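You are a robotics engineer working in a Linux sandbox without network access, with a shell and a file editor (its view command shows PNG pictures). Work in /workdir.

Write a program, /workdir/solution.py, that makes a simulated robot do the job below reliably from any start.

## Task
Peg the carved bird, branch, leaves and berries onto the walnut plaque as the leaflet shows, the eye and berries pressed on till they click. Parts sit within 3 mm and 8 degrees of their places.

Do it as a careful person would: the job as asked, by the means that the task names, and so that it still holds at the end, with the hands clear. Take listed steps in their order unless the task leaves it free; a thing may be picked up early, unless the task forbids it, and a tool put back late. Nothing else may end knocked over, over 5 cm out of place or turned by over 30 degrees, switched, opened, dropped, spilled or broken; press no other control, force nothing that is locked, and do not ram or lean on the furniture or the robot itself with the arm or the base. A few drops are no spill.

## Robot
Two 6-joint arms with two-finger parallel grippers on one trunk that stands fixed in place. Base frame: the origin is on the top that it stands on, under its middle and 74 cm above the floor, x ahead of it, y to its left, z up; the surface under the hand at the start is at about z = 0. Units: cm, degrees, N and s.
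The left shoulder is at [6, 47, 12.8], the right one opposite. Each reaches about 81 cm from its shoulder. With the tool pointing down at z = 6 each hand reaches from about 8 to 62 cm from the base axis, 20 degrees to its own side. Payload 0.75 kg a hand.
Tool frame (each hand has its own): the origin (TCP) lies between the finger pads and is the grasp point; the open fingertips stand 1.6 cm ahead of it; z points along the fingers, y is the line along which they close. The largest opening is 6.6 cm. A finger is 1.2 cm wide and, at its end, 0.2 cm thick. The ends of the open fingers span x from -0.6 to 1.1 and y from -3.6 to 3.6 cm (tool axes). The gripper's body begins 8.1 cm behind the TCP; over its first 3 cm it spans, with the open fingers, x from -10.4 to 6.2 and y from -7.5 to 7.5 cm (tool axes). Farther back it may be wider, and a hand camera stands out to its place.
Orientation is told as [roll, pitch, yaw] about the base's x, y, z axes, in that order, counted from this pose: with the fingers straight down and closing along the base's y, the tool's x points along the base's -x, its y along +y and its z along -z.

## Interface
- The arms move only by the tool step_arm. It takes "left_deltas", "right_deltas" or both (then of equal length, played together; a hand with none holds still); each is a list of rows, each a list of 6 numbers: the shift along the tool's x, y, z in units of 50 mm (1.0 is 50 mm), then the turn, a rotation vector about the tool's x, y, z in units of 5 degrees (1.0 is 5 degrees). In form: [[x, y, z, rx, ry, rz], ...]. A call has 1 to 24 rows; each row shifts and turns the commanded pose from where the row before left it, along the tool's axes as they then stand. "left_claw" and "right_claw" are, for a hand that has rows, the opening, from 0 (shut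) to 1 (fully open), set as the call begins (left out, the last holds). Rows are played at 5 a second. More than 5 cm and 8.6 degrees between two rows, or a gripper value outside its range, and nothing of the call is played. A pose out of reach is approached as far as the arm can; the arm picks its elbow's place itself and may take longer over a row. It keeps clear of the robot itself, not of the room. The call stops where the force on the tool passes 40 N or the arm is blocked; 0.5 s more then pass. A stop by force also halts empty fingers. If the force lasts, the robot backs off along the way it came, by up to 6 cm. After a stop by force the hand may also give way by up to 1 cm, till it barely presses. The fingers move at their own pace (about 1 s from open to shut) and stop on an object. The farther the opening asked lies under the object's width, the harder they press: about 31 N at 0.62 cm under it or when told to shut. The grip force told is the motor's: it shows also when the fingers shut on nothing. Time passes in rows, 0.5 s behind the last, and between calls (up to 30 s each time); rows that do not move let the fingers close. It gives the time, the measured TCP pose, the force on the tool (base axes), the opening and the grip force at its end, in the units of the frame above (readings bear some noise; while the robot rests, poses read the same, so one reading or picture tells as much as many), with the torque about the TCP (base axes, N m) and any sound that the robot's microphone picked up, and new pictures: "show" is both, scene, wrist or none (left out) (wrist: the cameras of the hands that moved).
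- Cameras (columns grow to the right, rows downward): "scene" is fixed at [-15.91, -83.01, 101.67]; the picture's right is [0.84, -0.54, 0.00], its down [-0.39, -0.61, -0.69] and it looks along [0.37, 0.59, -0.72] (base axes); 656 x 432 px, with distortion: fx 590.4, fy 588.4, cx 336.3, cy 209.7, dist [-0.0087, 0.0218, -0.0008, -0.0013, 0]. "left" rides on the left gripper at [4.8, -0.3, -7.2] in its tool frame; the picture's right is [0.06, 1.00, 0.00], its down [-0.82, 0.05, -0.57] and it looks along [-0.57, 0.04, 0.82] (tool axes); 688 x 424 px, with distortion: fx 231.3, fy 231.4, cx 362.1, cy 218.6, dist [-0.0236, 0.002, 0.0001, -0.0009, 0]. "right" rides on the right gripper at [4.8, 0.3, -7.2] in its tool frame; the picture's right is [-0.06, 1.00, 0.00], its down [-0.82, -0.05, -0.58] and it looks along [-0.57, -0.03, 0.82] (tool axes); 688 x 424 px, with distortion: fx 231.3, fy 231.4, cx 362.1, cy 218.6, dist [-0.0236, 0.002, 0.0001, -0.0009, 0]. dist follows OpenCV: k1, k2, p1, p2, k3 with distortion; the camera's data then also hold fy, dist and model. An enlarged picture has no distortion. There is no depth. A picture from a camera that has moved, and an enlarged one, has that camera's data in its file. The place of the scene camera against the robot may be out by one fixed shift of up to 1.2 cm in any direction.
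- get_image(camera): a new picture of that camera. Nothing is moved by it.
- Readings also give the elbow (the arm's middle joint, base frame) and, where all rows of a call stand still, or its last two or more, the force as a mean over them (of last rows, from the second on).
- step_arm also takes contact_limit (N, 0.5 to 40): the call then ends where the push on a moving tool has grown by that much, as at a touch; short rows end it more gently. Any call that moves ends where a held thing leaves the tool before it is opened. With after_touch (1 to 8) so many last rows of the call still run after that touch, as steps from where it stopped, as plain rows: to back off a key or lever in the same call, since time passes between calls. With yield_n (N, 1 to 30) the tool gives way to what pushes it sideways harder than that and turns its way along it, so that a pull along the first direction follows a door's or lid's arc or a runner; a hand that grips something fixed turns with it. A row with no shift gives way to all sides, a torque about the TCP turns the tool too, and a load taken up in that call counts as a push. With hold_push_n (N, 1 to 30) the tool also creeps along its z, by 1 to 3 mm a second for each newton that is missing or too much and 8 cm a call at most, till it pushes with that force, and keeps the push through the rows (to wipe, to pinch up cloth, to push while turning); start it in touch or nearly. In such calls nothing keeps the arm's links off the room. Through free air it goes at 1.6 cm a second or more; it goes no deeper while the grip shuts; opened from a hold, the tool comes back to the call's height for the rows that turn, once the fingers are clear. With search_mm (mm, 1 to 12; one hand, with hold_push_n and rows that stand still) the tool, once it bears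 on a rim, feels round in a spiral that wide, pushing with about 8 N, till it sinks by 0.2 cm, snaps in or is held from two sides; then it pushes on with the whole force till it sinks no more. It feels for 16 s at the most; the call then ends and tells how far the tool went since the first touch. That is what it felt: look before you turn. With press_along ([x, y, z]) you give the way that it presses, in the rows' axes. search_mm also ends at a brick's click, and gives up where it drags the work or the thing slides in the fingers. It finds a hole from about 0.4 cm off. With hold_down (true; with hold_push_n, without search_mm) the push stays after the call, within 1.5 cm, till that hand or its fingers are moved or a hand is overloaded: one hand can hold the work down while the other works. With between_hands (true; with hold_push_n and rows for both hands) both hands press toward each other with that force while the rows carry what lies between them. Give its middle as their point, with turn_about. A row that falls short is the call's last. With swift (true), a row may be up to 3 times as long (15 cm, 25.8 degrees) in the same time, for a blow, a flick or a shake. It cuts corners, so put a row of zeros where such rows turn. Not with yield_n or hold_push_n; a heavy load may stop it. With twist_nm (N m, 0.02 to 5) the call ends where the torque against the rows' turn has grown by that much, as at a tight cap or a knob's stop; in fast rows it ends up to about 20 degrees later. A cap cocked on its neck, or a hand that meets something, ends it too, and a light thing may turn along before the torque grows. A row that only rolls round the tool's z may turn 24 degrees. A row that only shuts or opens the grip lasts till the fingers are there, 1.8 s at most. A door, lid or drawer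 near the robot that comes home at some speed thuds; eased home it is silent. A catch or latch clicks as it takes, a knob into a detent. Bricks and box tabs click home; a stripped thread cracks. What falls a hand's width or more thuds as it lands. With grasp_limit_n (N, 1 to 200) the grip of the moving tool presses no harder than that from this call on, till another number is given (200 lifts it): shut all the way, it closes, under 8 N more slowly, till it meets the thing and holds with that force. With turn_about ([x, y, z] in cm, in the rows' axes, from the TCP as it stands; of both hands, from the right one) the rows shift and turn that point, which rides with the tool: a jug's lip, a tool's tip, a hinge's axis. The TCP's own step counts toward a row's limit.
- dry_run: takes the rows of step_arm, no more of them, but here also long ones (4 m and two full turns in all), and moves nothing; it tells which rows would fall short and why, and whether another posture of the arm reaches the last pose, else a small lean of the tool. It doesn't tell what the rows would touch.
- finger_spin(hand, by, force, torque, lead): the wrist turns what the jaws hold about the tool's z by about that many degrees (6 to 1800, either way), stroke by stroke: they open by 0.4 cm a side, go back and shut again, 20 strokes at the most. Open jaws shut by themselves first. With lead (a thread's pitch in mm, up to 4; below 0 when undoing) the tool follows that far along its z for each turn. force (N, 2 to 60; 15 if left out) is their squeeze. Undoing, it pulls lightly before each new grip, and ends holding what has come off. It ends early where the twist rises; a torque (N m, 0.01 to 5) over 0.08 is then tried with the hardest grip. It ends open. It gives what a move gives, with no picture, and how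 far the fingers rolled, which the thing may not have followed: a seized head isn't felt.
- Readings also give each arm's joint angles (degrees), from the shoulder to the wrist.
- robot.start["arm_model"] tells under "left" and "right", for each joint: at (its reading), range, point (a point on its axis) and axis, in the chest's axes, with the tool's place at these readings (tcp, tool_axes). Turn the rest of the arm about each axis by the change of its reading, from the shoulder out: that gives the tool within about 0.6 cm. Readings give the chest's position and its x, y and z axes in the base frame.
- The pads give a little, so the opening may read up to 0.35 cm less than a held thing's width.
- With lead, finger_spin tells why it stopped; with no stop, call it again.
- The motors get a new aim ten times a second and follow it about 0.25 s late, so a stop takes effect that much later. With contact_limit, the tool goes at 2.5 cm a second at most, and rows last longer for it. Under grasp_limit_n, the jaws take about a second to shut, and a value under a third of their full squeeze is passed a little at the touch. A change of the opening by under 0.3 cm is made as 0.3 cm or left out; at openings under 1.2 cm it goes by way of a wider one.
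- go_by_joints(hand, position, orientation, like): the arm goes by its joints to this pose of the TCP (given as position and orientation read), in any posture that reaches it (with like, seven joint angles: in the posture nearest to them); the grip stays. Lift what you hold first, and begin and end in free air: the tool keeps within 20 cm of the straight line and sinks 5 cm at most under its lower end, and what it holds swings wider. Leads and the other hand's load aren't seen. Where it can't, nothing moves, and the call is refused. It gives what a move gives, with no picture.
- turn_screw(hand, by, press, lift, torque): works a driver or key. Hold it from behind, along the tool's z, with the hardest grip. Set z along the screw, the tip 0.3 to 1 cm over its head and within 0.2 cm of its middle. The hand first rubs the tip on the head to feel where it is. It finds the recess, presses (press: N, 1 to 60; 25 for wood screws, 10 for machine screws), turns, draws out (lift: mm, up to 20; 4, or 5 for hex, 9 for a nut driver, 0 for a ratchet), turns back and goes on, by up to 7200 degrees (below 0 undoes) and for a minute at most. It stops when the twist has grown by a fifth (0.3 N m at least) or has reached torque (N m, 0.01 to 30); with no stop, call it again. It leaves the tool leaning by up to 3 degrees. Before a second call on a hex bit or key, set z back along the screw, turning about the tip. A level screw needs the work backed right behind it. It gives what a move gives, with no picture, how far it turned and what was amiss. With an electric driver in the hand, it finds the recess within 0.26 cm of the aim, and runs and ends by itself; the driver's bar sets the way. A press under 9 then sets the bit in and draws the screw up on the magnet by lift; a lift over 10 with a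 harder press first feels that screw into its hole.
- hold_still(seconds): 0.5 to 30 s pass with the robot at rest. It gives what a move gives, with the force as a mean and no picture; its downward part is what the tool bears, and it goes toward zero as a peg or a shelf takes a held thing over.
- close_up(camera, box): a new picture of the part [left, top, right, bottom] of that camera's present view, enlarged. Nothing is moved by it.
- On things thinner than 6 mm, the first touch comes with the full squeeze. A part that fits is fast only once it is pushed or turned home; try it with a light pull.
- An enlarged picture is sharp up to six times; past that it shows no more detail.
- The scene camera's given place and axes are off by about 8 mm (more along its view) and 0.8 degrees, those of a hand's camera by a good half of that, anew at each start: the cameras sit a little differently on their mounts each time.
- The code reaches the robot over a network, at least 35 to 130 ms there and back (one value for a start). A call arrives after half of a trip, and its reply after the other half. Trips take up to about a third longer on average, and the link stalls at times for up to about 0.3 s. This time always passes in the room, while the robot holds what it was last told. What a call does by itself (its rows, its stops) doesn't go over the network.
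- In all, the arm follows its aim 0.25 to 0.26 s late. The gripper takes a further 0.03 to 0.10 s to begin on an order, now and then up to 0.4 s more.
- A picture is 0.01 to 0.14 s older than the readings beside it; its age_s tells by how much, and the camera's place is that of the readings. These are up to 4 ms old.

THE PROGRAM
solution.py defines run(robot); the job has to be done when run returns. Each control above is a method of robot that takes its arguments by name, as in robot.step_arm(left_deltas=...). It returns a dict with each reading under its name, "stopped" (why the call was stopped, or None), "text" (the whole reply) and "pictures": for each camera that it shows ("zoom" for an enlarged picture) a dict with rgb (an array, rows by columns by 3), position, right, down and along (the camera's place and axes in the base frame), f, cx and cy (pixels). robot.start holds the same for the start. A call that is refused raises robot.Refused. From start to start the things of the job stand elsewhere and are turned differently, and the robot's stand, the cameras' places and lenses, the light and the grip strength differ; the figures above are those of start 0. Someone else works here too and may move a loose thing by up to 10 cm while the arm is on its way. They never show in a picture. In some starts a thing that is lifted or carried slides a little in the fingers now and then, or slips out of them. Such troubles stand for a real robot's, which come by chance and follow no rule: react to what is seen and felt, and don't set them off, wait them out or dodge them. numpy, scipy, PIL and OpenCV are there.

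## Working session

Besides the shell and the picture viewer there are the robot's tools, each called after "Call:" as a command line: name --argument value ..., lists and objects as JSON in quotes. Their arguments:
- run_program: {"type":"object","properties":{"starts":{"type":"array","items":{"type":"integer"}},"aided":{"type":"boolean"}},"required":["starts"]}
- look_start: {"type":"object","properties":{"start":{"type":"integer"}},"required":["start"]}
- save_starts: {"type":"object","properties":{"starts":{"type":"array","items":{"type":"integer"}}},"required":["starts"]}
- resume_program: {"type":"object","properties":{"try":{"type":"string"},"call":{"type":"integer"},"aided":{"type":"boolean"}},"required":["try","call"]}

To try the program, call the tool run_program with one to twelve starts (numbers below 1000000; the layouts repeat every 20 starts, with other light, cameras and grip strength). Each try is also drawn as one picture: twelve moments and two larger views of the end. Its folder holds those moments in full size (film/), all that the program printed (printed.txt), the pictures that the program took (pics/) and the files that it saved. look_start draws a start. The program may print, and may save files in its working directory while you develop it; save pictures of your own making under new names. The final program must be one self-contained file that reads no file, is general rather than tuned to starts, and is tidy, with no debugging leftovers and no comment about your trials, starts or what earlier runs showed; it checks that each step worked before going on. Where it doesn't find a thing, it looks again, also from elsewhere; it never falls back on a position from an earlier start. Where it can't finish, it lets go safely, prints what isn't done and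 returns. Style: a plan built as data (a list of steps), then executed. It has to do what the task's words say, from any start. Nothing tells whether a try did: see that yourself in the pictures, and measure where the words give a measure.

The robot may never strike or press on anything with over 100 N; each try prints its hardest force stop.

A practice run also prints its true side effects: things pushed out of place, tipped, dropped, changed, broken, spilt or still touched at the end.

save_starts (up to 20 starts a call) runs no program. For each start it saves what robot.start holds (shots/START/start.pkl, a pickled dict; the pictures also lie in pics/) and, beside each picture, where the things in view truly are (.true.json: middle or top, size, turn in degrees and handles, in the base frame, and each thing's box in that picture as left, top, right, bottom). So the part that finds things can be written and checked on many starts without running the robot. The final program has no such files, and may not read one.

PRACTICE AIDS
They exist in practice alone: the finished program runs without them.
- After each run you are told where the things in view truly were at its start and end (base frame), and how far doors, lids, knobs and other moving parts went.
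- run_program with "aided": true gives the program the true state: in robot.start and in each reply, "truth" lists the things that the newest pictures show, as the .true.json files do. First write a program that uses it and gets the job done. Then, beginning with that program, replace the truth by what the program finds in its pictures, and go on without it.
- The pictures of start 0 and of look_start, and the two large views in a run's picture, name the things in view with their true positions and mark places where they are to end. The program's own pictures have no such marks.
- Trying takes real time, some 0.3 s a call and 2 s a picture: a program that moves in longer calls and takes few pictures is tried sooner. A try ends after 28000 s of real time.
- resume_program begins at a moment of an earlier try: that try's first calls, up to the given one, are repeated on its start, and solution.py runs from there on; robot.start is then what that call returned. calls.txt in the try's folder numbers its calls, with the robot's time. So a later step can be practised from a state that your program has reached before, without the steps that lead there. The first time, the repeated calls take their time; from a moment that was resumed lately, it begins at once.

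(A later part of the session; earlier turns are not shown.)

```bash
cd /workdir && cat src/44_track.py src/42_kinds.py | cut -c1-160
```

```text
EDGE_GAIN = np.array([1.5, 1.2, 0.5], np.float32)
# How far an edge is sought in each round of a fit.
NEAR_REACHES = (0.12, 0.08, 0.06)
FAR_REACHES = (0.5, 0.35, 0.25, 0.15, 0.1, 0.06)
# Weights for fitting a part: one that lies or sits level, one that may lean, and one that stands on its side.
LEVEL = pose_weight(0.15, 0.1 * DEG, 2 * DEG)
LEANING = pose_weight(0.3, 4 * DEG, 5 * DEG)
ON_SIDE = pose_weight((0.3, 0.02, 0.3), 3 * DEG, 2 * DEG)


def likeness(tones, tone, spread):
    return np.exp(-0.5 * (((tones - tone) / spread) ** 2).sum(-1)).astype(np.float32)


def edge_field(layers, floor):
    """Each pixel's edge as a vector at twice its angle, of a length near one where the edge is clear."""
    gx, gy = (np.atleast_3d(cv2.Sobel(layers, -1, *order, scale=1 / 8)) for order in ((1, 0), (0, 1)))
    xx, yy, xy = (gx * gx).sum(2), (gy * gy).sum(2), (gx * gy).sum(2)
    return np.dstack([xx - yy, 2 * xy]) / (xx + yy + floor ** 2)[..., None]


@lru_cache(maxsize=None)
def templates(kind, roll, scale):
    """For each yaw of a part that lies with this roll: its rotation, and its face and edges as seen from above."""
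    half, fine, result = int((kind.shape.size.max() / 2 + 0.9) * scale), 4, []
    for yaw in range(0, 360, 360 if kind.round and roll != 90 else 30 if kind.round else 6 if half > 4 * scale else 10):
        rotation = turn([0, 0, yaw * DEG]) @ turn([roll * DEG, 0, 0])
        corners = (kind.shape.corners - kind.shape.middle) @ rotation.T
        face = kind.shape.draw((fine * (2 * half + 1),) * 2, (corners[:, :2] * scale + half + 0.5) * fine - 0.5)
        face = cv2.resize(face.astype(np.float32), None, fx=1 / fine, fy=1 / fine, interpolation=cv2.INTER_AREA)
        edges, face = edge_field(face, 0.3), cv2.erode(face, np.ones((2, 2)))
        result.append((rotation, face / face.sum(), edges / np.linalg.norm(edges, axis=2).sum()))
    return result


class Overhead:
    """A view redrawn as seen from straight above, on the level z."""

    def __init__(self, view, low, high, z, scale, allowed, on_rim=None):
        self.scale = scale
        self.grid = lift(np.stack(np.meshgrid(*(np.arange(a, b, 1 / scale) for a, b in zip(low, high))), -1), z)
        X = apply(inv(view.camera), self.grid)
        pixels = view.project(X)
        self.seen = view.shows(pixels) & (X[..., 2] > 1) & allowed(self.grid)
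        blur = max(0.7, 0.4 * view.f / (view.camera[2, 3] - z) / scale)
        self.tones = sample(cv2.GaussianBlur(view.tones, (0, 0), blur), pixels) - view.mat.astype(np.float32)
        self.edges = edge_field(self.tones * EDGE_GAIN, 0.02) * self.seen[..., None]
        if on_rim:
            self.edges[on_rim(self.grid)] = 0

    def spot(self, kind, roll, count):
        """The best places for a part with this roll: score, middle and rotation of each."""
        like = np.sqrt(likeness(self.tones, kind.tone, kind.spread)) * self.seen
        options = templates(kind, roll, self.scale)
        half = len(options[0][1]) // 2
        left, top, width, height = cv2.boundingRect((cv2.blur(like, (3, 3)) > 0.4).astype(np.uint8))
        if not width:
            return []
        like, edges = (cv2.copyMakeBorder(layer, *[half] * 4, cv2.BORDER_CONSTANT)[
            top:top + height + 2 * half, left:left + width + 2 * half] for layer in (like, self.edges))
        scores = np.array([cv2.matchTemplate(like, face, cv2.TM_CCORR) * cv2.matchTemplate(edges, outline, cv2.TM_CCORR)
                           for _, face, outline in options])
        best, found = scores.max(0), []
        for _ in range(count):
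            row, column = np.unravel_index(best.argmax(), best.shape)
            rotation = options[scores[:, row, column].argmax()][0]
            found.append((best[row, column], self.grid[top + row, left + column], rotation))
            cv2.circle(best, (int(column), int(row)), int(0.45 * kind.shape.size.max() * self.scale), -1, -1)
        return found


def match_edges(view, kind, T, reach):
    """Look for a part's edges within reach of where this pose puts them; also tells which samples are outline."""
    index, pixels, normals, outline = kind.shape.edges(view, T)
    reach = max(2.0, reach * view.f / np.linalg.norm(T[:3, 3]))
    step = max(0.5, reach / 12)
    offsets = np.arange(-reach - 5 * step, reach + 5.1 * step, step)
    line = pixels[:, None] + normals[:, None] * offsets[:, None]
    tones = sum(sample(view.tones, line + k * (1 + step) * normals[:, None, ::-1] * [1, -1]) for k in (-1, 0, 1)) / 3
    change = 10 * np.linalg.norm(gaussian_filter1d(tones, 2, axis=1, order=1) * EDGE_GAIN, axis=2)
    like = likeness(gaussian_filter1d(tones, 1, axis=1) - view.mat, kind.tone, np.multiply(kind.spread, (1.3, 1.3, 3)))
    inner, outer = np.roll(like, 4, 1), np.roll(like, -4, 1)
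    fitting = (0.15 + inner) * np.where(outline[:, None], 1.2 - np.minimum(outer / (inner + 0.05), 1), 0.2 + outer)
    score = np.minimum(change, 0.5 + 0.3 * change) * fitting * np.exp(-0.5 * (offsets / reach) ** 2)
    place, _ = peak(change, score * (abs(offsets) < reach + step))
    strength = change[np.arange(len(place)), np.rint(place).astype(int)]
    found = pixels + normals * (offsets[0] + step * place)[:, None]
    exact = outline & (kind.shape.points[index, 2] < kind.shape.carved_above)
    sigmas = np.where(exact, 1.0, 2.0) * np.clip(0.3 / (strength + 1e-6), 0.7, 2)
    good = (strength > 0.1) & view.shows(found)
    return Matches(kind.shape.points[index], found, normals, np.where(good, sigmas, np.inf)), outline


def axes(pixels):
    """The two main directions of a cloud of pixels."""
    return np.linalg.eigh(np.cov(pixels.T))[1].T if len(pixels) > 2 else np.eye(2)


def fit_part(view, kind, T, weight, reaches):
    """Refine a part's pose in the camera's frame; gives it with a score from 0 to 1."""
    prior = T
    for reach in reaches:
        matches, _ = match_edges(view, kind, T, reach)
        T, _ = solve_pose(view, T, matches, prior, weight, max(1, 0.4 * reach * view.f / np.linalg.norm(T[:3, 3])))
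    matches, outline = match_edges(view, kind, T, 0.06)
    slack = np.where(matches.points[:, 2] < kind.shape.carved_above, 0.015, 0.04)
    tolerance = np.maximum(0.8, slack * view.f / np.linalg.norm(T[:3, 3]))
    fits = np.isfinite(matches.sigmas) / (1 + (matches.errors(view, T) / tolerance) ** 4)
    sides = [outline & (matches.normals @ way > 0.7) for way in np.r_[axes(matches.pixels), -axes(matches.pixels)]]
    weakest = min([fits[side].mean() for side in sides if side.sum() > 4], default=0)
    inside = cv2.erode(kind.shape.mask(view, T), np.ones((5, 5))) > view.hidden
    like = likeness(view.tones[inside][::7] - view.mat, kind.tone, np.multiply(kind.spread, (1.3, 1.3, 3))) > 0.1
    found, coloured = fits[outline].sum() / max(outline.sum(), 25), like.sum() / (0.7 * len(like) + 1)
    return T, found * min(1, 0.6 + 0.7 * weakest) * min(1, coloured)


def hole_contrast(view, kind, T):
    """How much darker the part's holes look than the face around them, or None where they face away."""
    if unit(inv(T)[:3, 3] - kind.shape.middle)[2] > -0.3:
        return None
    circle = np.c_[np.cos(np.arange(8) * np.pi / 4), np.sin(np.arange(8) * np.pi / 4)]
    rim = min(0.62, 0.42 * kind.shape.size[1])
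    inside, around = (sample(view.tones[..., 2], view.project(apply(T, lift(
        np.array(kind.holes)[:, None] + radius * circle, 0)))) for radius in (0.3 * rim, rim))
    return np.median(around) - np.median(inside)


def follow_part(view, kind, T, steady, loose):
    """Fit a part that should be at about this pose; the loose weight and a start beside it must fit much better."""
    def fitted(start, weight, reaches, handicap):
        return *fit_part(view, kind, start, weight, reaches), handicap

    fits = [fitted(T, steady, NEAR_REACHES, 0), fitted(T, steady, FAR_REACHES, 0.03),
            fitted(T, loose, NEAR_REACHES, 0.08), fitted(T, loose, FAR_REACHES, 0.12)]
    if max(score for _, score, _ in fits) < 0.75:
        fits += [fitted(T @ shift(x, y, 0), steady, FAR_REACHES, 0.1)
                 for x, y in ((0.6, 0), (-0.6, 0), (0, 0.5), (0, -0.5))]
    return max(fits, key=lambda fit: fit[1] - fit[2])[:2]


def about(point, rotation):
    return shift(*point) @ pose(turn(rotation)) @ shift(*-np.asarray(point))


def is_propped(kind, T, heights):
    """Tells whether there is something by a part at this pose for it to lean on."""
    around = [(0.5, 0, 0), (-0.5, 0, 0), (0, 0.5, 0), (0, -0.5, 0)]
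    return np.ptp(height_at(heights, apply(T, kind.shape.points)[:, None] + around)) > 0.1


def levelled(kind, T, heights):
    """The same pose made exactly level, if it is nearly so."""
    up = np.sign(T[2, 2]) * T[:3, 2]
    nearly = up[2] > np.cos((5.5 if not kind.round and is_propped(kind, T, heights) else 14) * DEG)
    return about(apply(T, kind.shape.middle), np.cross(up, UP)) @ T if nearly else T


def on_side(kind, T):
    return not kind.round and abs(T[2, 2]) < 0.35


def leanings(view, kind, T):
    """The ways in which a part that looks like this from above might lean."""
    middle = apply(T, kind.shape.middle)
    if on_side(kind, T):
        return [about(middle, lean * DEG * T[:3, 2]) @ T for lean in (-13, 13)]
    return [shift(*view.toward(middle, middle[2] + 1.5 * lean) - middle)
            @ about(middle, lean * np.array([np.cos(way), np.sin(way), 0])) @ T
            for way, lean in product(np.radians(np.arange(0, 360, 60)), np.radians([16, 32]))]


def read_part(view, part, span, bench):
    """Try each way in which a part can lie near its expected pose; gives the best score and pose."""
    kind, near, heights = part.kind, part.middle, bench.heights(without=part)

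    def fitted(guess, handicap=0.0):
        weight = ON_SIDE if on_side(kind, guess) else pose_weight(0.3, 4 * DEG, 10 * DEG)
        T, score = fit_part(view, kind, inv(view.camera) @ guess, weight, FAR_REACHES)
        hole = hole_contrast(view, kind, T)
        if VERBOSE: print('   ',round(score,2),hole and round(hole,2),np.round(apply(view.camera@T,kind.shape.middle),2),round(tilt_of(view.camera@T)/DEG),round
        return score - handicap + (0 if hole is None else np.clip(hole - 0.25, -0.2, 0.2)), view.camera @ T

    low, high = (near[:2] + sign * (span + kind.shape.size.max() / 2 + 0.5) for sign in (-1, 1))
    overhead = Overhead(view, low, high, bench.floor(near) + 0.7 * kind.shape.size[2], 12 if kind.round else 6,
                        bench.open_ground(True), bench.on_rim)
    guesses = []
    for roll in kind.rolls:
        for score, middle, rotation in overhead.spot(kind, roll, 1):
            middle = view.toward(middle, bench.floor(middle) + np.ptp(kind.shape.corners @ rotation[2]) / 2)
            yaws = [0, 180] if not kind.round else [0, 60, 120, 180, 240, 300] if roll == 90 else [0]
            guesses += [(score, pose(turn([0, 0, yaw * DEG]) @ rotation, middle) @ shift(*-kind.shape.middle))
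                        for yaw in yaws]
    guesses = [guess for score, guess in guesses if score > 0.6 * max(score for score, _ in guesses)]
    results = [fitted(guess) for guess in guesses] + [fitted(part.pose, 0.05)]
    if not kind.round and 0.1 < max(score for score, _ in results) < 0.9:
        results += [fitted(leaning, 0.03 if on_side(kind, guess) or is_propped(kind, guess, heights) else 0.15)
                    for guess in guesses for leaning in leanings(view, kind, guess)]
    score, T = max(results, key=lambda result: result[0])
    return score, levelled(kind, T, heights)


def fit_assembly(view, T, placed):
    """Refine the plaque's pose in the camera's frame by its inlay and its parts; also gives the share found."""
    samples, prior, hidden = line_samples(plaque_lines(placed)), T, view.hidden
    for reach in (0.4, 0.3, 0.2, 0.12, 0.1):
        masks = {name: grown(part.kind.shape.mask(view, T @ part.pose), 2) for name, part in placed.items()}
        lines, count = match_lines(view, T, samples, reach, np.max([hidden, *masks.values()], 0))
        groups = [lines]
        for name, part in placed.items():
            if masks[name].any():
                view.hidden = np.max([hidden] + [mask for other, mask in masks.items() if other != name], 0)
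                matches, outline = match_edges(view, part.kind, T @ part.pose, reach)
                groups.append(Matches(apply(part.pose, matches.points)[outline], matches.pixels[outline],
                                      matches.normals[outline], 2 * matches.sigmas[outline]))
                count += outline.sum()
        view.hidden = hidden
        matches = Matches.join(groups)
        T, _ = solve_pose(view, T, matches, prior, pose_weight(0.2, 0.3 * DEG, 0.6 * DEG),
                          max(1, 0.4 * reach * view.f / np.linalg.norm(T[:3, 3])))
    view.dev = matches  #DEV
    return T, ((abs(matches.errors(view, T)) < 1.2) & np.isfinite(matches.sigmas)).sum() / max(count, 40)


@dataclass(eq=False)
class Kind:
    """A kind of part.  Its own frame has the origin under the grip point and x along the part's length."""
    name: str
    shape: Shape
    tone: tuple          # its tone less the mat's
    spread: tuple        # how much that varies
    holes: list          # x, y of the holes in its underside
    rolls: tuple = (0, 180, 90, -90)      # the ways it can lie, in degrees about x
    round: bool = False
    grip_points: tuple = (-0.6, 0, 0.6)   # where along x the fingers may take it
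    bar: bool = False    # too long to be taken by its ends, but slim enough to be tipped over


def own(place, points):
    """Points of the plaque's plane in the frame of the part that has this place."""
    return apply(inv(place), lift(points, 0))[:, :2]


DOME = ((1, 0.17), (0.62, 0.34), (0.2, 0.4))
BODY_HEIGHT = 1.6
BRANCH_PLACE = flat_pose(-5.0, -3.36, 0, 7.2 * DEG)
TAIL_PLACE = flat_pose(2.1, -4.4, 0, -73 * DEG)
BODY_PLACE = flat_pose(-0.61, 1.59, 0, -68 * DEG)
WING_PLACE = flat_pose(0.0, -0.44, 0, -59.4 * DEG)
WING_PEG, WING_HOLE = (0.269, 1.726), (0.096, -0.165)
WING_OUTLINE = [(1.587, -3.099), (-0.101, -2.11), (-1.123, -0.677), (-1.518, 0.546), (-1.301, 1.736),
                (-0.388, 2.128), (0.613, 1.417), (1.511, -0.1), (1.802, -1.691)]

BRANCH = Kind("branch", carving(own(BRANCH_PLACE, INLAYS["branch"]), 1.23, 0.014), (0.28, 0.24, 0.45),
              (0.11, 0.12, 0.35), own(BRANCH_PLACE, [(-8.658, -4.177), (-2.439, -3.029)]),
              grip_points=(-2.2, -1, 0, 1, 2.2), bar=True)
TAIL = Kind("tail", carving(own(TAIL_PLACE, INLAYS["tail"]), 1.1, 0.006, DOME), (0.49, 0.29, -0.2), (0.1, 0.13, 0.4),
            own(TAIL_PLACE, [(2.171, -4.789)]))
BODY = Kind("body", carving(own(BODY_PLACE, INLAYS["body"]), 1.23, 0.018), (0.12, -0.02, 0.6), (0.09, 0.08, 0.35),
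            own(BODY_PLACE, [(-1.811, 4.884), (0.179, 0.225)]), (0, 180))
WING = Kind("wing", carving(own(WING_PLACE, WING_OUTLINE), 1.0, 0, DOME), (0.8, 0.07, -0.55), (0.22, 0.14, 0.6),
            own(WING_PLACE, [WING_HOLE]))
LEAF = Kind("leaf", carving(LEAF_INLAY, 1.1, 0, DOME), (-0.05, 0.48, 0.1), (0.1, 0.2, 0.6), [(-0.05, 0)])
EYE = Kind("eye", bead([(0.5, 0), (0.5, 0.75), (0.3, 1.0)]), (0.0, -0.25, -0.95), (0.2, 0.16, 0.45),
           [(0, 0)], (0, 90, 180), True, (0,))
BERRY = Kind("berry", bead([(0.7, 0), (0.8, 0.2), (0.8, 1.05), (0.6, 1.47), (0.25, 1.59)]), (0.95, -0.05, -0.55),
             (0.35, 0.14, 0.7), [(0, 0)], (0, 90), True, (0,))
KINDS = [BRANCH, TAIL, BODY, WING, LEAF, EYE, BERRY]  #DEV


@dataclass(eq=False)
class Step:
    """One part of the leaflet: where it belongs on the plaque, or on the earlier step that carries its peg."""
    name: str
    kind: Kind
    place: np.ndarray
    peg: float = 0.9     # height of its peg
    on: str = None
    click: bool = False


def on_body(x, y):
    return inv(BODY_PLACE) @ shift(x, y, BODY_HEIGHT)


PLAN = [
    Step("branch", BRANCH, BRANCH_PLACE),
    Step("tail", TAIL, TAIL_PLACE),
    Step("body", BODY, BODY_PLACE),
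    Step("wing", WING, on_body(*WING_PEG) @ shift(*-np.array(WING_HOLE), 0) @ WING_PLACE, peg=0.7, on="body"),
    Step("eye", EYE, on_body(-1.718, 6.343), peg=0.5, on="body", click=True),
    *[Step(f"leaf {i + 1}", LEAF, flat_pose(x, y, 0, yaw * DEG)) for i, (x, y, yaw) in enumerate(LEAF_PLACES)],
    *[Step(f"berry {i + 1}", BERRY, shift(x, y, 0), click=True)
      for i, (x, y) in enumerate([(-5.058, -6.785), (4.697, 1.224), (5.387, -2.185)])],
]
CATCHES = [step for step in PLAN if step.click]
```

```bash
cd /workdir && ls; ls -d tries/049* 2>/dev/null || ls -d */049* ; cat lg.sh; cat lastn.py; cat sh.py; cat e13.py; cat build.sh
```

```text
__pycache__
an1.py
an2.py
an3.py
an4.py
ba1.pkl
ba1.py
ba2.py
ba3.pkl
ba3.py
ba4.py
br.pkl
br1.py
br2.py
br3.py
br4.py
br5.py
build.sh
cal.pkl
cams.py
dev.py
dev_base.py
devtools.py
e1.py
e10.py
e11.py
e12.py
e13.py
e14.py
e2.py
e3.py
e4.py
e5.py
e6.py
e7.py
e8.py
e9.py
ed.py
ev.py
exp.py
final_v1.py
final_v2.py
final_v3.py
final_v4.py
fing.pkl
fing.py
ft.py
ft2.py
fv.py
kin.py
last.py
lastn.py
lg.sh
log.txt
meas.py
mm.py
mont.py
o1.txt
o2.txt
p1.py
p2.py
p3.py
p4.py
p40.py
p41.py
p42.py
p43.py
p5.py
p6.py
p7.py
p8.py
pics
plot.py
prep7.py
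r1.py
r2.py
r3.py
r4.py
r5.py
rg.py
runs
sh.py
shots
shp.py
shp1.pkl
shp1.py
shp2.pkl
shp2.py
shp3.py
shp4.py
solution.py
src
src_bak1
src_bak2
src_bak3
src_bak4
src_bak5
src_bak6
src_bak7
src_bak8
src_bak9
start0
summ.py
t.py
t1.py
t2.py
t3.py
t4.py
t5.py
t6.py
t7.py
t8.py
t9.py
t_wing.py
tidy.py
vis0.py
runs/049_start109
runs/049_start110
runs/049_start111
runs/049_start112
runs/049_start113
runs/049_start114
runs/049_start115
runs/049_start116
runs/049_start117
runs/049_start118
runs/049_start119
runs/049_start120
#!/bin/bash
# lg.sh run start : the notable lines of a log
f=$(ls /workdir/runs/$(printf %03d $1)_start$2/log.txt)
awk '/ fingers | steer |REPLY None \[.heard: snap.\]|\] DONE/ {next}
/\] track / {if ($6+0>0.62) next}
/\] plaque / {if ($5+0>0.55) next}
/\] inspect / {if ($5+0>0.8 && $NF+0<5) next}
/\] MOVE/ {if (/final/) next}
/\] gripped/ {if (!/[ \[-][3-9]\.[0-9].*mm/ && ($7-$5<0.25) && ($5-$7<0.1)) next}
/\] seat / {if (!/[ \[-][2-9]\.[0-9]?[] ]/) next}
/\] entered/ {if (/\(0, 0, 0\) -?0\.[01]/) next}
/\] pushed/ {if ($NF==1) next}
/ bear / {if ($NF!=1 || $5+0<14) next}
{print}' $f | sed 's/  */ /g' | cut -c1-${3:-130}; tail -1 $f | cut -c1-40
import sys,glob,cv2,numpy as np
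ims=[]
for a in sys.argv[1:]:
    d,*ns=a.split(':')
    for n in ns:
        fs=sorted(glob.glob(f'runs/{d}/pics/*_zoom.png'),key=lambda f:int(f.split('/')[-1].split('_')[0]));f=fs[int(n)] if int(n)<0 else f'runs/{d}/pics/{int(n):03d}_zoom.png'
        im=cv2.resize(cv2.imread(f),(400,247),interpolation=cv2.INTER_AREA);cv2.putText(im,d.split('start')[1]+' '+f.split('/')[-1].split('_')[0],(4,22),0,.7,(255,255,255),2);ims.append(im)
while len(ims)%3: ims.append(ims[0]*0)
cv2.imwrite('/workdir/pics/m.png',np.vstack([np.hstack(ims[i:i+3]) for i in range(0,len(ims),3)]))
"""sh.py run start idx... : shows shots with their fits"""
from dev import *
KN={k.name:k for k in KINDS}
def overlay(v,r=None):
    im=bgr(v)
    for name,T in v.s.get('fits',[]):
        if name=='plaque':
            p=line_samples(plaque_lines(),.3)[0];X=apply(T,p);dots(im,v.project(X)[X[:,2]>1],(255,0,255),r=r or 1)
        else:
            ix,u,n,o=KN[name].shape.edges(v,T);dots(im,u[o],r=r or 1.5);dots(im,u[~o],(255,255,0),r=r or 1.5)
    return im
if __name__=='__main__':
    vs,_=load(int(sys.argv[1]),sys.argv[2]);ix=[]
    for a in sys.argv[3:]:
        ix+=list(range(int(a.split('-')[0]),int(a.split('-')[-1])+1))
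    ims=[]
    for i in ix:
        im=overlay(vs[i]);cv2.putText(im,f's{i}',(4,26),0,.9,(255,255,255),2);ims.append(im)
    n=len(ix);cols=min(n,2 if n<5 else 3 if n<10 else 4);mont(ims,cols,min(688,1400//cols))
class Proxy:
    def __init__(self,robot,start): self._r=robot;self.start=start
    def __getattr__(self,n): return getattr(self._r,n)
def run(robot):
    px=Proxy(robot,pickle.load(open('/workdir/shots/72/start.pkl','rb')))
    arms=[Arm(px,s) for s in('left','right')]
    now=robot.hold_still(seconds=0.5)
    for a in arms:
        a.note(now);a.aim=a.q+LAG.mean(0);log(a.side,np.round(a.tool[:3,3],1),a.opening)
    worker=Worker(arms,None)
    try:
        for a in arms:
            if a.tool[2,3]<14: a.go(shift(0,0,14-a.tool[2,3])@a.tool)
            a.set_opening(WIDEST)
        worker.bench=Bench(calibrate(arms))
        worker.survey(0)
        for step in PLAN[:2]: fit_step(worker,step)
        worker.use(None)
    except (Failure,Setback) as e: print(e)
    finally: dump(px)
#!/bin/bash
# build.sh [extra files] : concatenates src into solution.py
cd /workdir; cat src/*.py "$@" > solution.py
```

```bash
cd /workdir && for s in 111 114 116 119; do echo == $s; cat runs/049_start$s/printed.txt | uniq -c; ls runs/049_start$s/pics/*_zoom.png | wc -l; done; ls runs/049_start116; cat cams.py; cat mm.py
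```

```text
== 111
      1 Setback with the leaf 4: the arm was stopped (stopped in row 14 (right hand): the held thing left the tool; the commanded pose is now the measured one).
      1 Setback with the berry 3: the arm was stopped (stopped in row 10 (left hand): the arm was blocked; the commanded pose is now the measured one).
      2 Setback with the berry 3: the arm was stopped (stopped in row 4 (left hand): the arm was blocked; the commanded pose is now the measured one).
      1 All parts are on the plaque.
233
== 114
      1 Setback with the leaf 3: the part was not seen clearly from the hand.
      1 Setback with the leaf 3: a pose is out of reach.
      1 Stopped: the hand cannot get clear.
      1 Not done: leaf 3, leaf 4, leaf 5, berry 1, berry 2, berry 3.
106
== 116
      1 Setback with the leaf 2: the part has slid too far in the fingers.
     16 Setback with the leaf 5: there is no way to take the part.
      1 Stopped: there were too many setbacks.
      1 Not done: leaf 5, berry 1, berry 2, berry 3.
172
== 119
      1 Setback with the berry 3: the part does not sit home on its peg.
      1 Setback with the berry 3: the part was not seen clearly from the hand.
     14 Setback with the berry 3: there is no way to take the part.
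      1 Stopped: there were too many setbacks.
      1 Not done: berry 3.
272
calls.txt
film
film.png
pics
printed.txt
solution.py
import sys,glob,json,numpy as np
fs=sorted(glob.glob(sys.argv[1]+'/pics/*_zoom.json'),key=lambda f:int(f.split('/')[-1].split('_')[0]))
out=[]
for f in fs:
    n=int(f.split('/')[-1].split('_')[0])
    if int(sys.argv[2])<=n<=int(sys.argv[3]):
        p=json.load(open(f));out.append(f"{n}:{p['position'][0]:.0f},{p['position'][1]:.0f},{p['position'][2]:.0f}")
print(' '.join(out))
"""mm.py rundir n... : montage of a try's own pictures"""
import sys,cv2,numpy as np
ims=[]
for n in sys.argv[2:]:
    im=cv2.imread(f'{sys.argv[1]}/pics/{int(n):03d}_zoom.png');im=cv2.resize(im,(460,284),interpolation=cv2.INTER_AREA);cv2.putText(im,n,(4,24),0,.8,(255,255,255),2);ims.append(im)
while len(ims)%3: ims.append(ims[0]*0)
cv2.imwrite('/workdir/pics/m.png',np.vstack([np.hstack(ims[i:i+3]) for i in range(0,len(ims),3)]))
```

```bash
cd /workdir && python cams.py runs/049_start116 60 140; ls runs/049_start116/film; head -c 1500 runs/049_start116/calls.txt
```

```text
60:42,-21,28 63:40,-21,30 65:29,-21,30 67:18,-21,30 70:38,-1,20 74:49,-0,15 93:49,-0,13 95:30,4,16 96:30,4,16 98:30,3,15 99:31,3,15 114:30,4,15 115:30,4,15
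00_0s.png
01_30s.png
02_76s.png
03_110s.png
04_154s.png
05_191s.png
06_266s.png
07_333s.png
08_464s.png
09_578s.png
10_753s.png
11_819s.png
1 0.1 s close_up
2 2.6 s step_arm
3 2.6 s close_up
4 5.5 s step_arm
5 8.7 s step_arm
6 8.8 s close_up
7 14.3 s step_arm
8 14.4 s close_up
9 17.7 s step_arm
10 17.7 s close_up
11 22.0 s step_arm
12 22.0 s close_up
13 25.0 s step_arm
14 25.0 s close_up
15 30.2 s step_arm
16 30.2 s close_up
17 33.9 s step_arm
18 34.0 s close_up
19 37.8 s step_arm
20 41.0 s step_arm
21 41.0 s close_up
22 44.9 s step_arm
23 45.0 s close_up
24 48.9 s step_arm
25 49.0 s close_up
26 53.3 s step_arm
27 53.4 s close_up
28 56.2 s step_arm
29 56.2 s close_up
30 61.4 s step_arm
31 61.5 s close_up
32 65.4 s step_arm
33 65.5 s close_up
34 69.5 s step_arm
35 72.5 s step_arm
36 72.6 s close_up
37 74.4 s step_arm
38 74.4 s close_up
39 76.0 s step_arm
40 76.0 s close_up
41 77.7 s step_arm
42 77.7 s close_up
43 79.3 s step_arm
44 79.4 s close_up
45 81.4 s step_arm
46 84.3 s step_arm
47 84.4 s close_up
48 86.2 s step_arm
49 86.3 s close_up
50 88.1 s step_arm
51 88.1 s close_up
52 89.8 s step_arm
53 89.8 s close_up
54 91.4 s step_arm
55 91.5 s close_up
56 102.5 s step_arm
57 102.6 s close_up
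58 107.0 s step_arm
59 110.3 s step_arm
60 110.4 s close_up
61 111.8 s step_arm
62 113.0 s step_arm
63 113.7 s step_arm
64 114.5 s step_arm
65 115.2 s step_arm
66 116.0 s step_arm
67 116.8 s step_arm
68 117.5 s step_arm
69 118.3 s step_arm
70 119.1 s step_arm
71 119.9 s step_arm
72 120.7 s step_arm
73 121.4 s step_arm
74 122.2 s step_arm
75 123.3 s step_arm
76 125.1 s step_arm
77 125.1 s close_up
78 127.8 s step_arm
79 127.8 s
```

View /workdir/runs/049_start116/film.png

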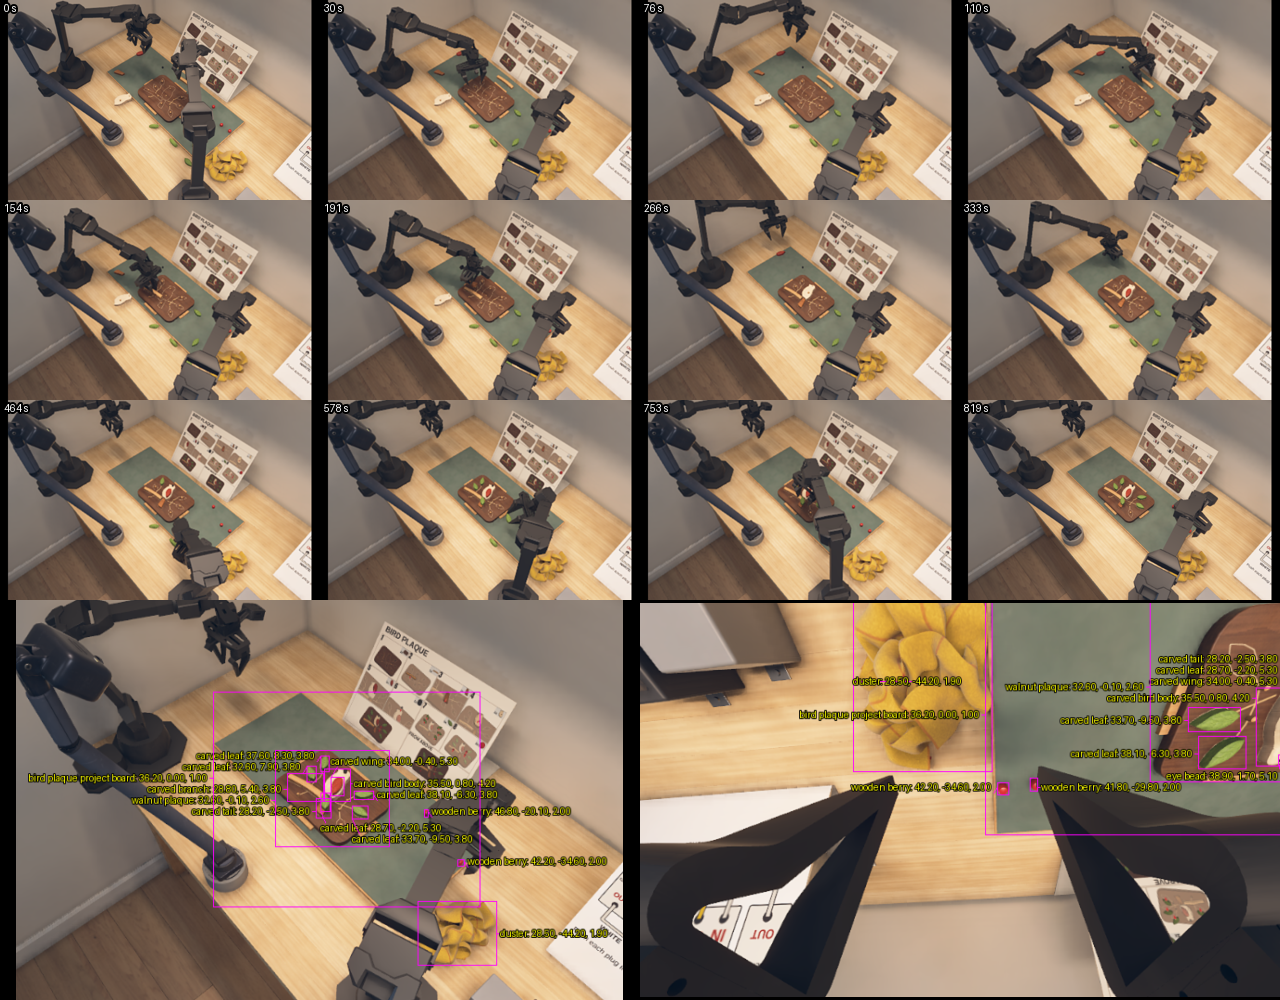

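```bash
cd /workdir && python cams.py runs/049_start116 560 2000; grep -n "" runs/049_start116/calls.txt | tail -1
```

```text
569:9,-14,7 573:30,-23,14 584:28,-22,19 586:25,-25,14 599:24,-25,13 602:35,-3,16 603:35,-3,16 605:35,-3,14 606:35,-3,14 631:35,-3,16 632:35,-3,16 634:18,-22,18 636:9,-20,8 638:9,-20,9 655:9,-21,7 657:25,-19,14 669:27,-21,19 672:23,-23,14 686:23,-23,13 688:34,-14,15 689:34,-14,15 691:34,-14,14 692:34,-14,14 708:34,-14,16 709:34,-14,16 712:41,-8,25 714:42,-21,28 716:40,-21,30 718:29,-21,30 720:18,-21,30 723:41,9,25 725:42,22,29 727:41,22,31 729:29,22,31 731:18,21,31 733:21,8,26 735:33,9,26 737:36,9,24 739:43,11,24 741:50,37,25 743:43,36,26 745:30,36,26 747:19,36,26 751:21,-8,25 753:33,-8,25 755:39,-8,25 757:42,-8,24 759:50,-36,25 761:43,-36,25 763:31,-36,25 765:20,-36,25 767:35,-9,21 770:35,-9,20 773:35,-9,21 776:34,-9,21 779:34,-9,21 782:34,-9,21 785:34,-9,21 788:34,-9,21 792:34,-9,20 795:34,-9,20 798:34,-9,21 801:34,-9,21 804:34,-9,21 807:34,-9,21 810:34,-9,21 813:34,-9,21
765:765 819.3 s step_arm
```

```bash
cd /workdir && python mm.py runs/049_start116 569 602 631 634 688 709 712 720 751
```

```text
(no output)
```

View /workdir/pics/m.png

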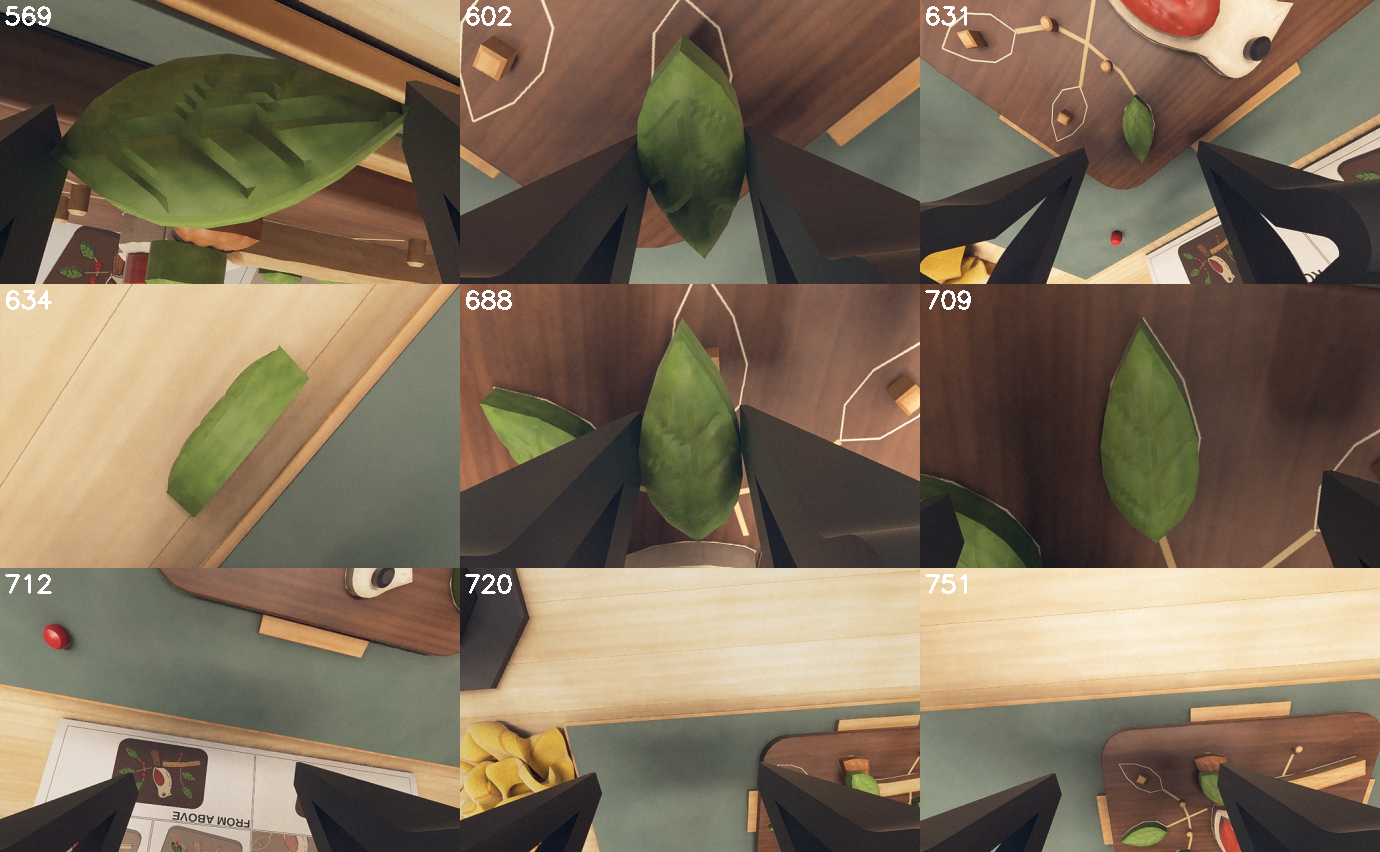

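```bash
cd /workdir && python cams.py runs/049_start116 330 570
```

```text
333:47,24,11 336:39,23,12 348:45,24,17 350:39,23,13 367:39,23,12 369:39,8,15 370:39,8,15 372:39,8,14 373:39,8,14 393:39,8,16 394:39,8,16 398:40,-2,17 410:39,-17,19 413:39,-16,15 429:38,-16,14 433:39,9,16 434:39,9,16 436:39,9,15 437:39,9,15 452:39,9,16 453:39,9,16 455:17,-32,18 459:18,-26,11 472:18,-26,10 475:30,2,13 476:30,3,13 483:29,-5,21 485:27,-9,30 487:26,-28,19 489:32,-28,12 504:32,-28,11 508:30,3,14 509:30,3,14 511:30,3,12 512:30,3,12 546:30,3,13 547:30,3,13 549:18,-8,17 551:10,-14,8 569:9,-14,7
```

```bash
cd /workdir && python mm.py runs/049_start116 455 472 475 476 483 485 487 508 546
```

```text
(no output)
```

View /workdir/pics/m.png

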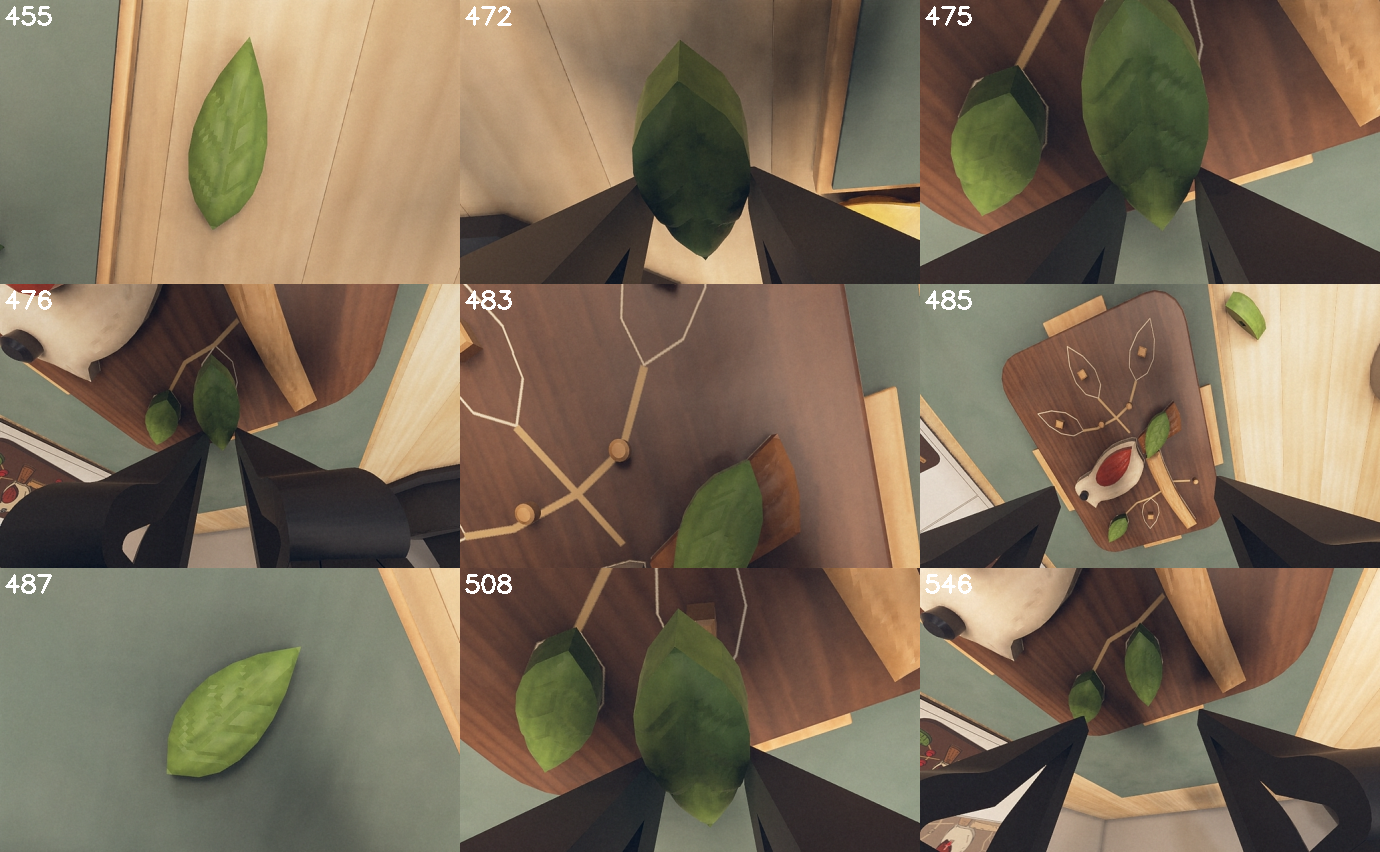

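```bash
cd /workdir && python cams.py runs/049_start119 880 2000; grep -n "" runs/049_start119/calls.txt | tail -1
```

```text
884:30,-5,17 886:30,-5,20 888:31,-5,29 890:30,-4,18 892:31,-4,21 894:30,-4,30 896:30,-4,18 898:31,-4,21 900:31,-5,30 902:30,-4,18 904:31,-4,21 907:32,-9,15 910:31,-4,19 912:30,-4,22 914:30,-3,31 916:31,-4,18 918:31,-4,22 920:30,-4,31 922:30,-4,18 924:30,-4,22 926:30,-4,31 928:31,-4,18 931:31,-4,22 933:30,-4,31 935:30,-4,18 937:30,-4,21 939:30,-4,31 941:36,-6,22 943:42,-21,28 945:40,-21,30 947:29,-21,30 949:18,-21,30 952:36,5,23 954:42,20,28 956:41,20,29 958:29,20,29 960:18,20,29 962:21,7,24 964:33,7,24 966:36,7,23 968:39,7,22 970:51,35,24 972:43,35,24 974:31,35,24 976:20,36,25 980:20,-8,25 982:32,-8,25 984:35,-8,23 986:38,-8,22 988:50,-36,24 990:42,-36,25 992:30,-36,25 994:19,-36,25 996:31,-4,18 998:31,-4,21 1000:33,-5,20 1002:33,-5,22 1004:19,-30,27 1006:35,-30,27 1008:49,-33,27 1010:45,-24,25 1012:33,-16,27 1014:17,-17,27 1016:21,-3,27 1018:33,-7,27 1020:41,-15,23 1023:19,28,27 1025:35,28,26 1027:48,32,26 1030:46,19,26 1032:33,15,26 1034:17,15,26 1036:21,2,26 1038:33,6,26 1040:42,13,23 1043:30,-4,19 1045:31,-4,21 1047:34,-4,18 1050:34,-4,18 1053:34,-4,18 1056:34,-4,18 1059:34,-4,18 1062:34,-4,18 1065:34,-4,18 1068:34,-4,18 1071:34,-4,18 1074:34,-4,18 1078:34,-4,18 1081:34,-4,18 1084:34,-4,19 1087:34,-4,18
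1032:1032 1166.9 s step_arm
```

```bash
cd /workdir && python cams.py runs/049_start119 820 884; python mm.py runs/049_start119 884 886 888 890 892 904 907 910 996
```

```text
821:50,-36,24 823:42,-36,25 825:30,-36,25 827:19,-36,25 829:33,-4,20 832:25,3,19 836:51,-33,17 838:49,-34,14 850:49,-34,13 852:32,2,14 853:32,2,14 855:32,3,12 856:32,3,12 878:33,3,13 879:33,3,13 884:30,-5,17
```

View /workdir/pics/m.png

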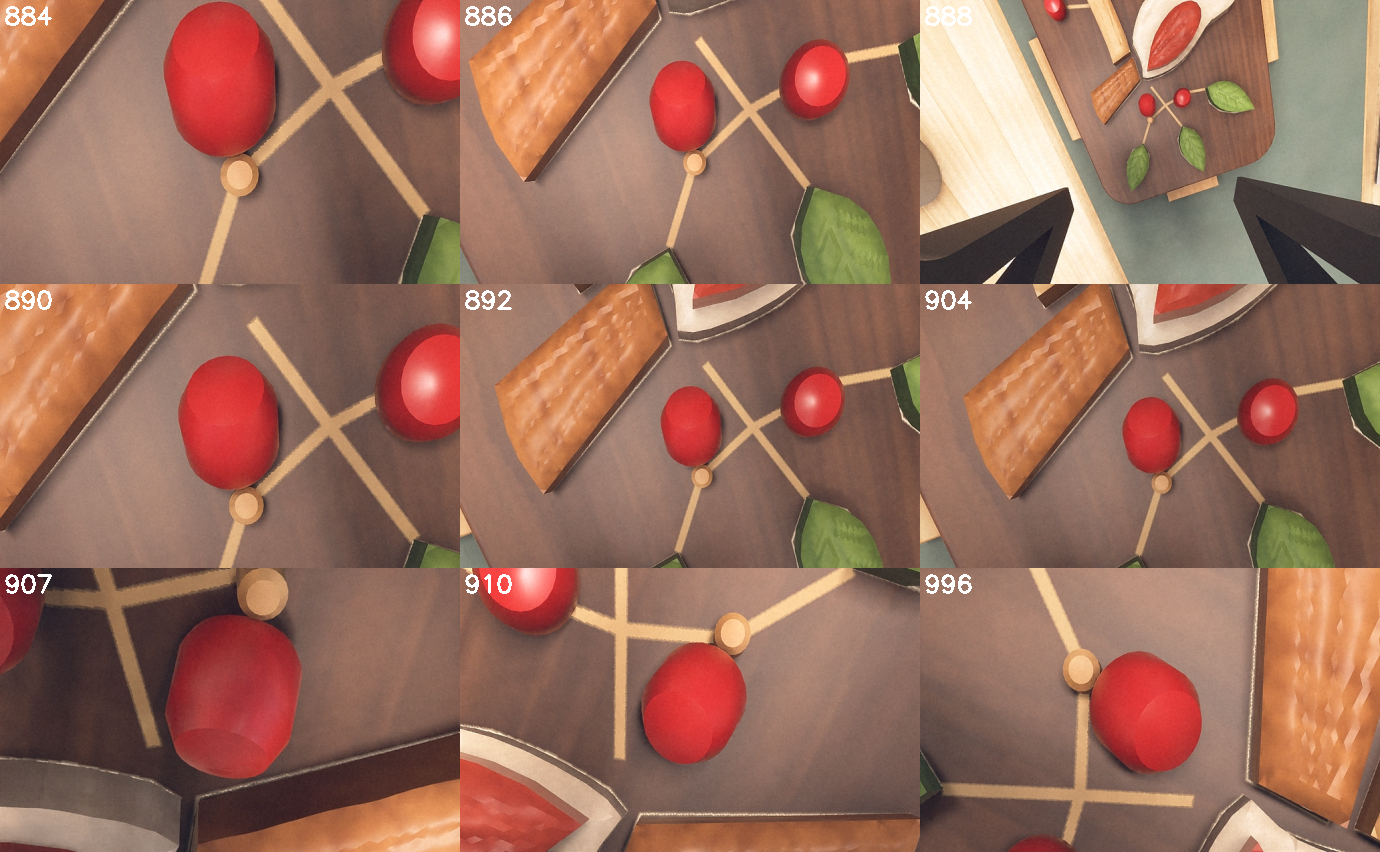

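```bash
cd /workdir && python mm.py runs/049_start119 836 838 850 852 853 855 856 878 879; sed -n 795,830p runs/049_start119/calls.txt | tr '\n' ';'
```

```text
795 897.0 s step_arm;796 898.2 s step_arm;797 900.0 s step_arm;798 900.1 s close_up;799 906.0 s step_arm;800 906.1 s close_up;801 906.4 s close_up;802 907.9 s step_arm;803 908.0 s close_up;804 908.9 s close_up;805 909.9 s step_arm;806 910.7 s step_arm;807 911.6 s step_arm;808 912.4 s step_arm;809 913.2 s step_arm;810 914.0 s step_arm;811 914.8 s step_arm;812 915.6 s step_arm;813 916.5 s step_arm;814 917.3 s step_arm;815 918.1 s step_arm;816 918.9 s step_arm;817 919.7 s step_arm;818 920.5 s step_arm;819 921.7 s step_arm;820 922.5 s step_arm;821 923.4 s step_arm;822 924.6 s step_arm;823 925.6 s step_arm;824 927.8 s step_arm;825 929.0 s step_arm;826 929.1 s close_up;827 929.3 s close_up;828 931.4 s step_arm;829 932.2 s step_arm;830 934.3 s step_arm;
```

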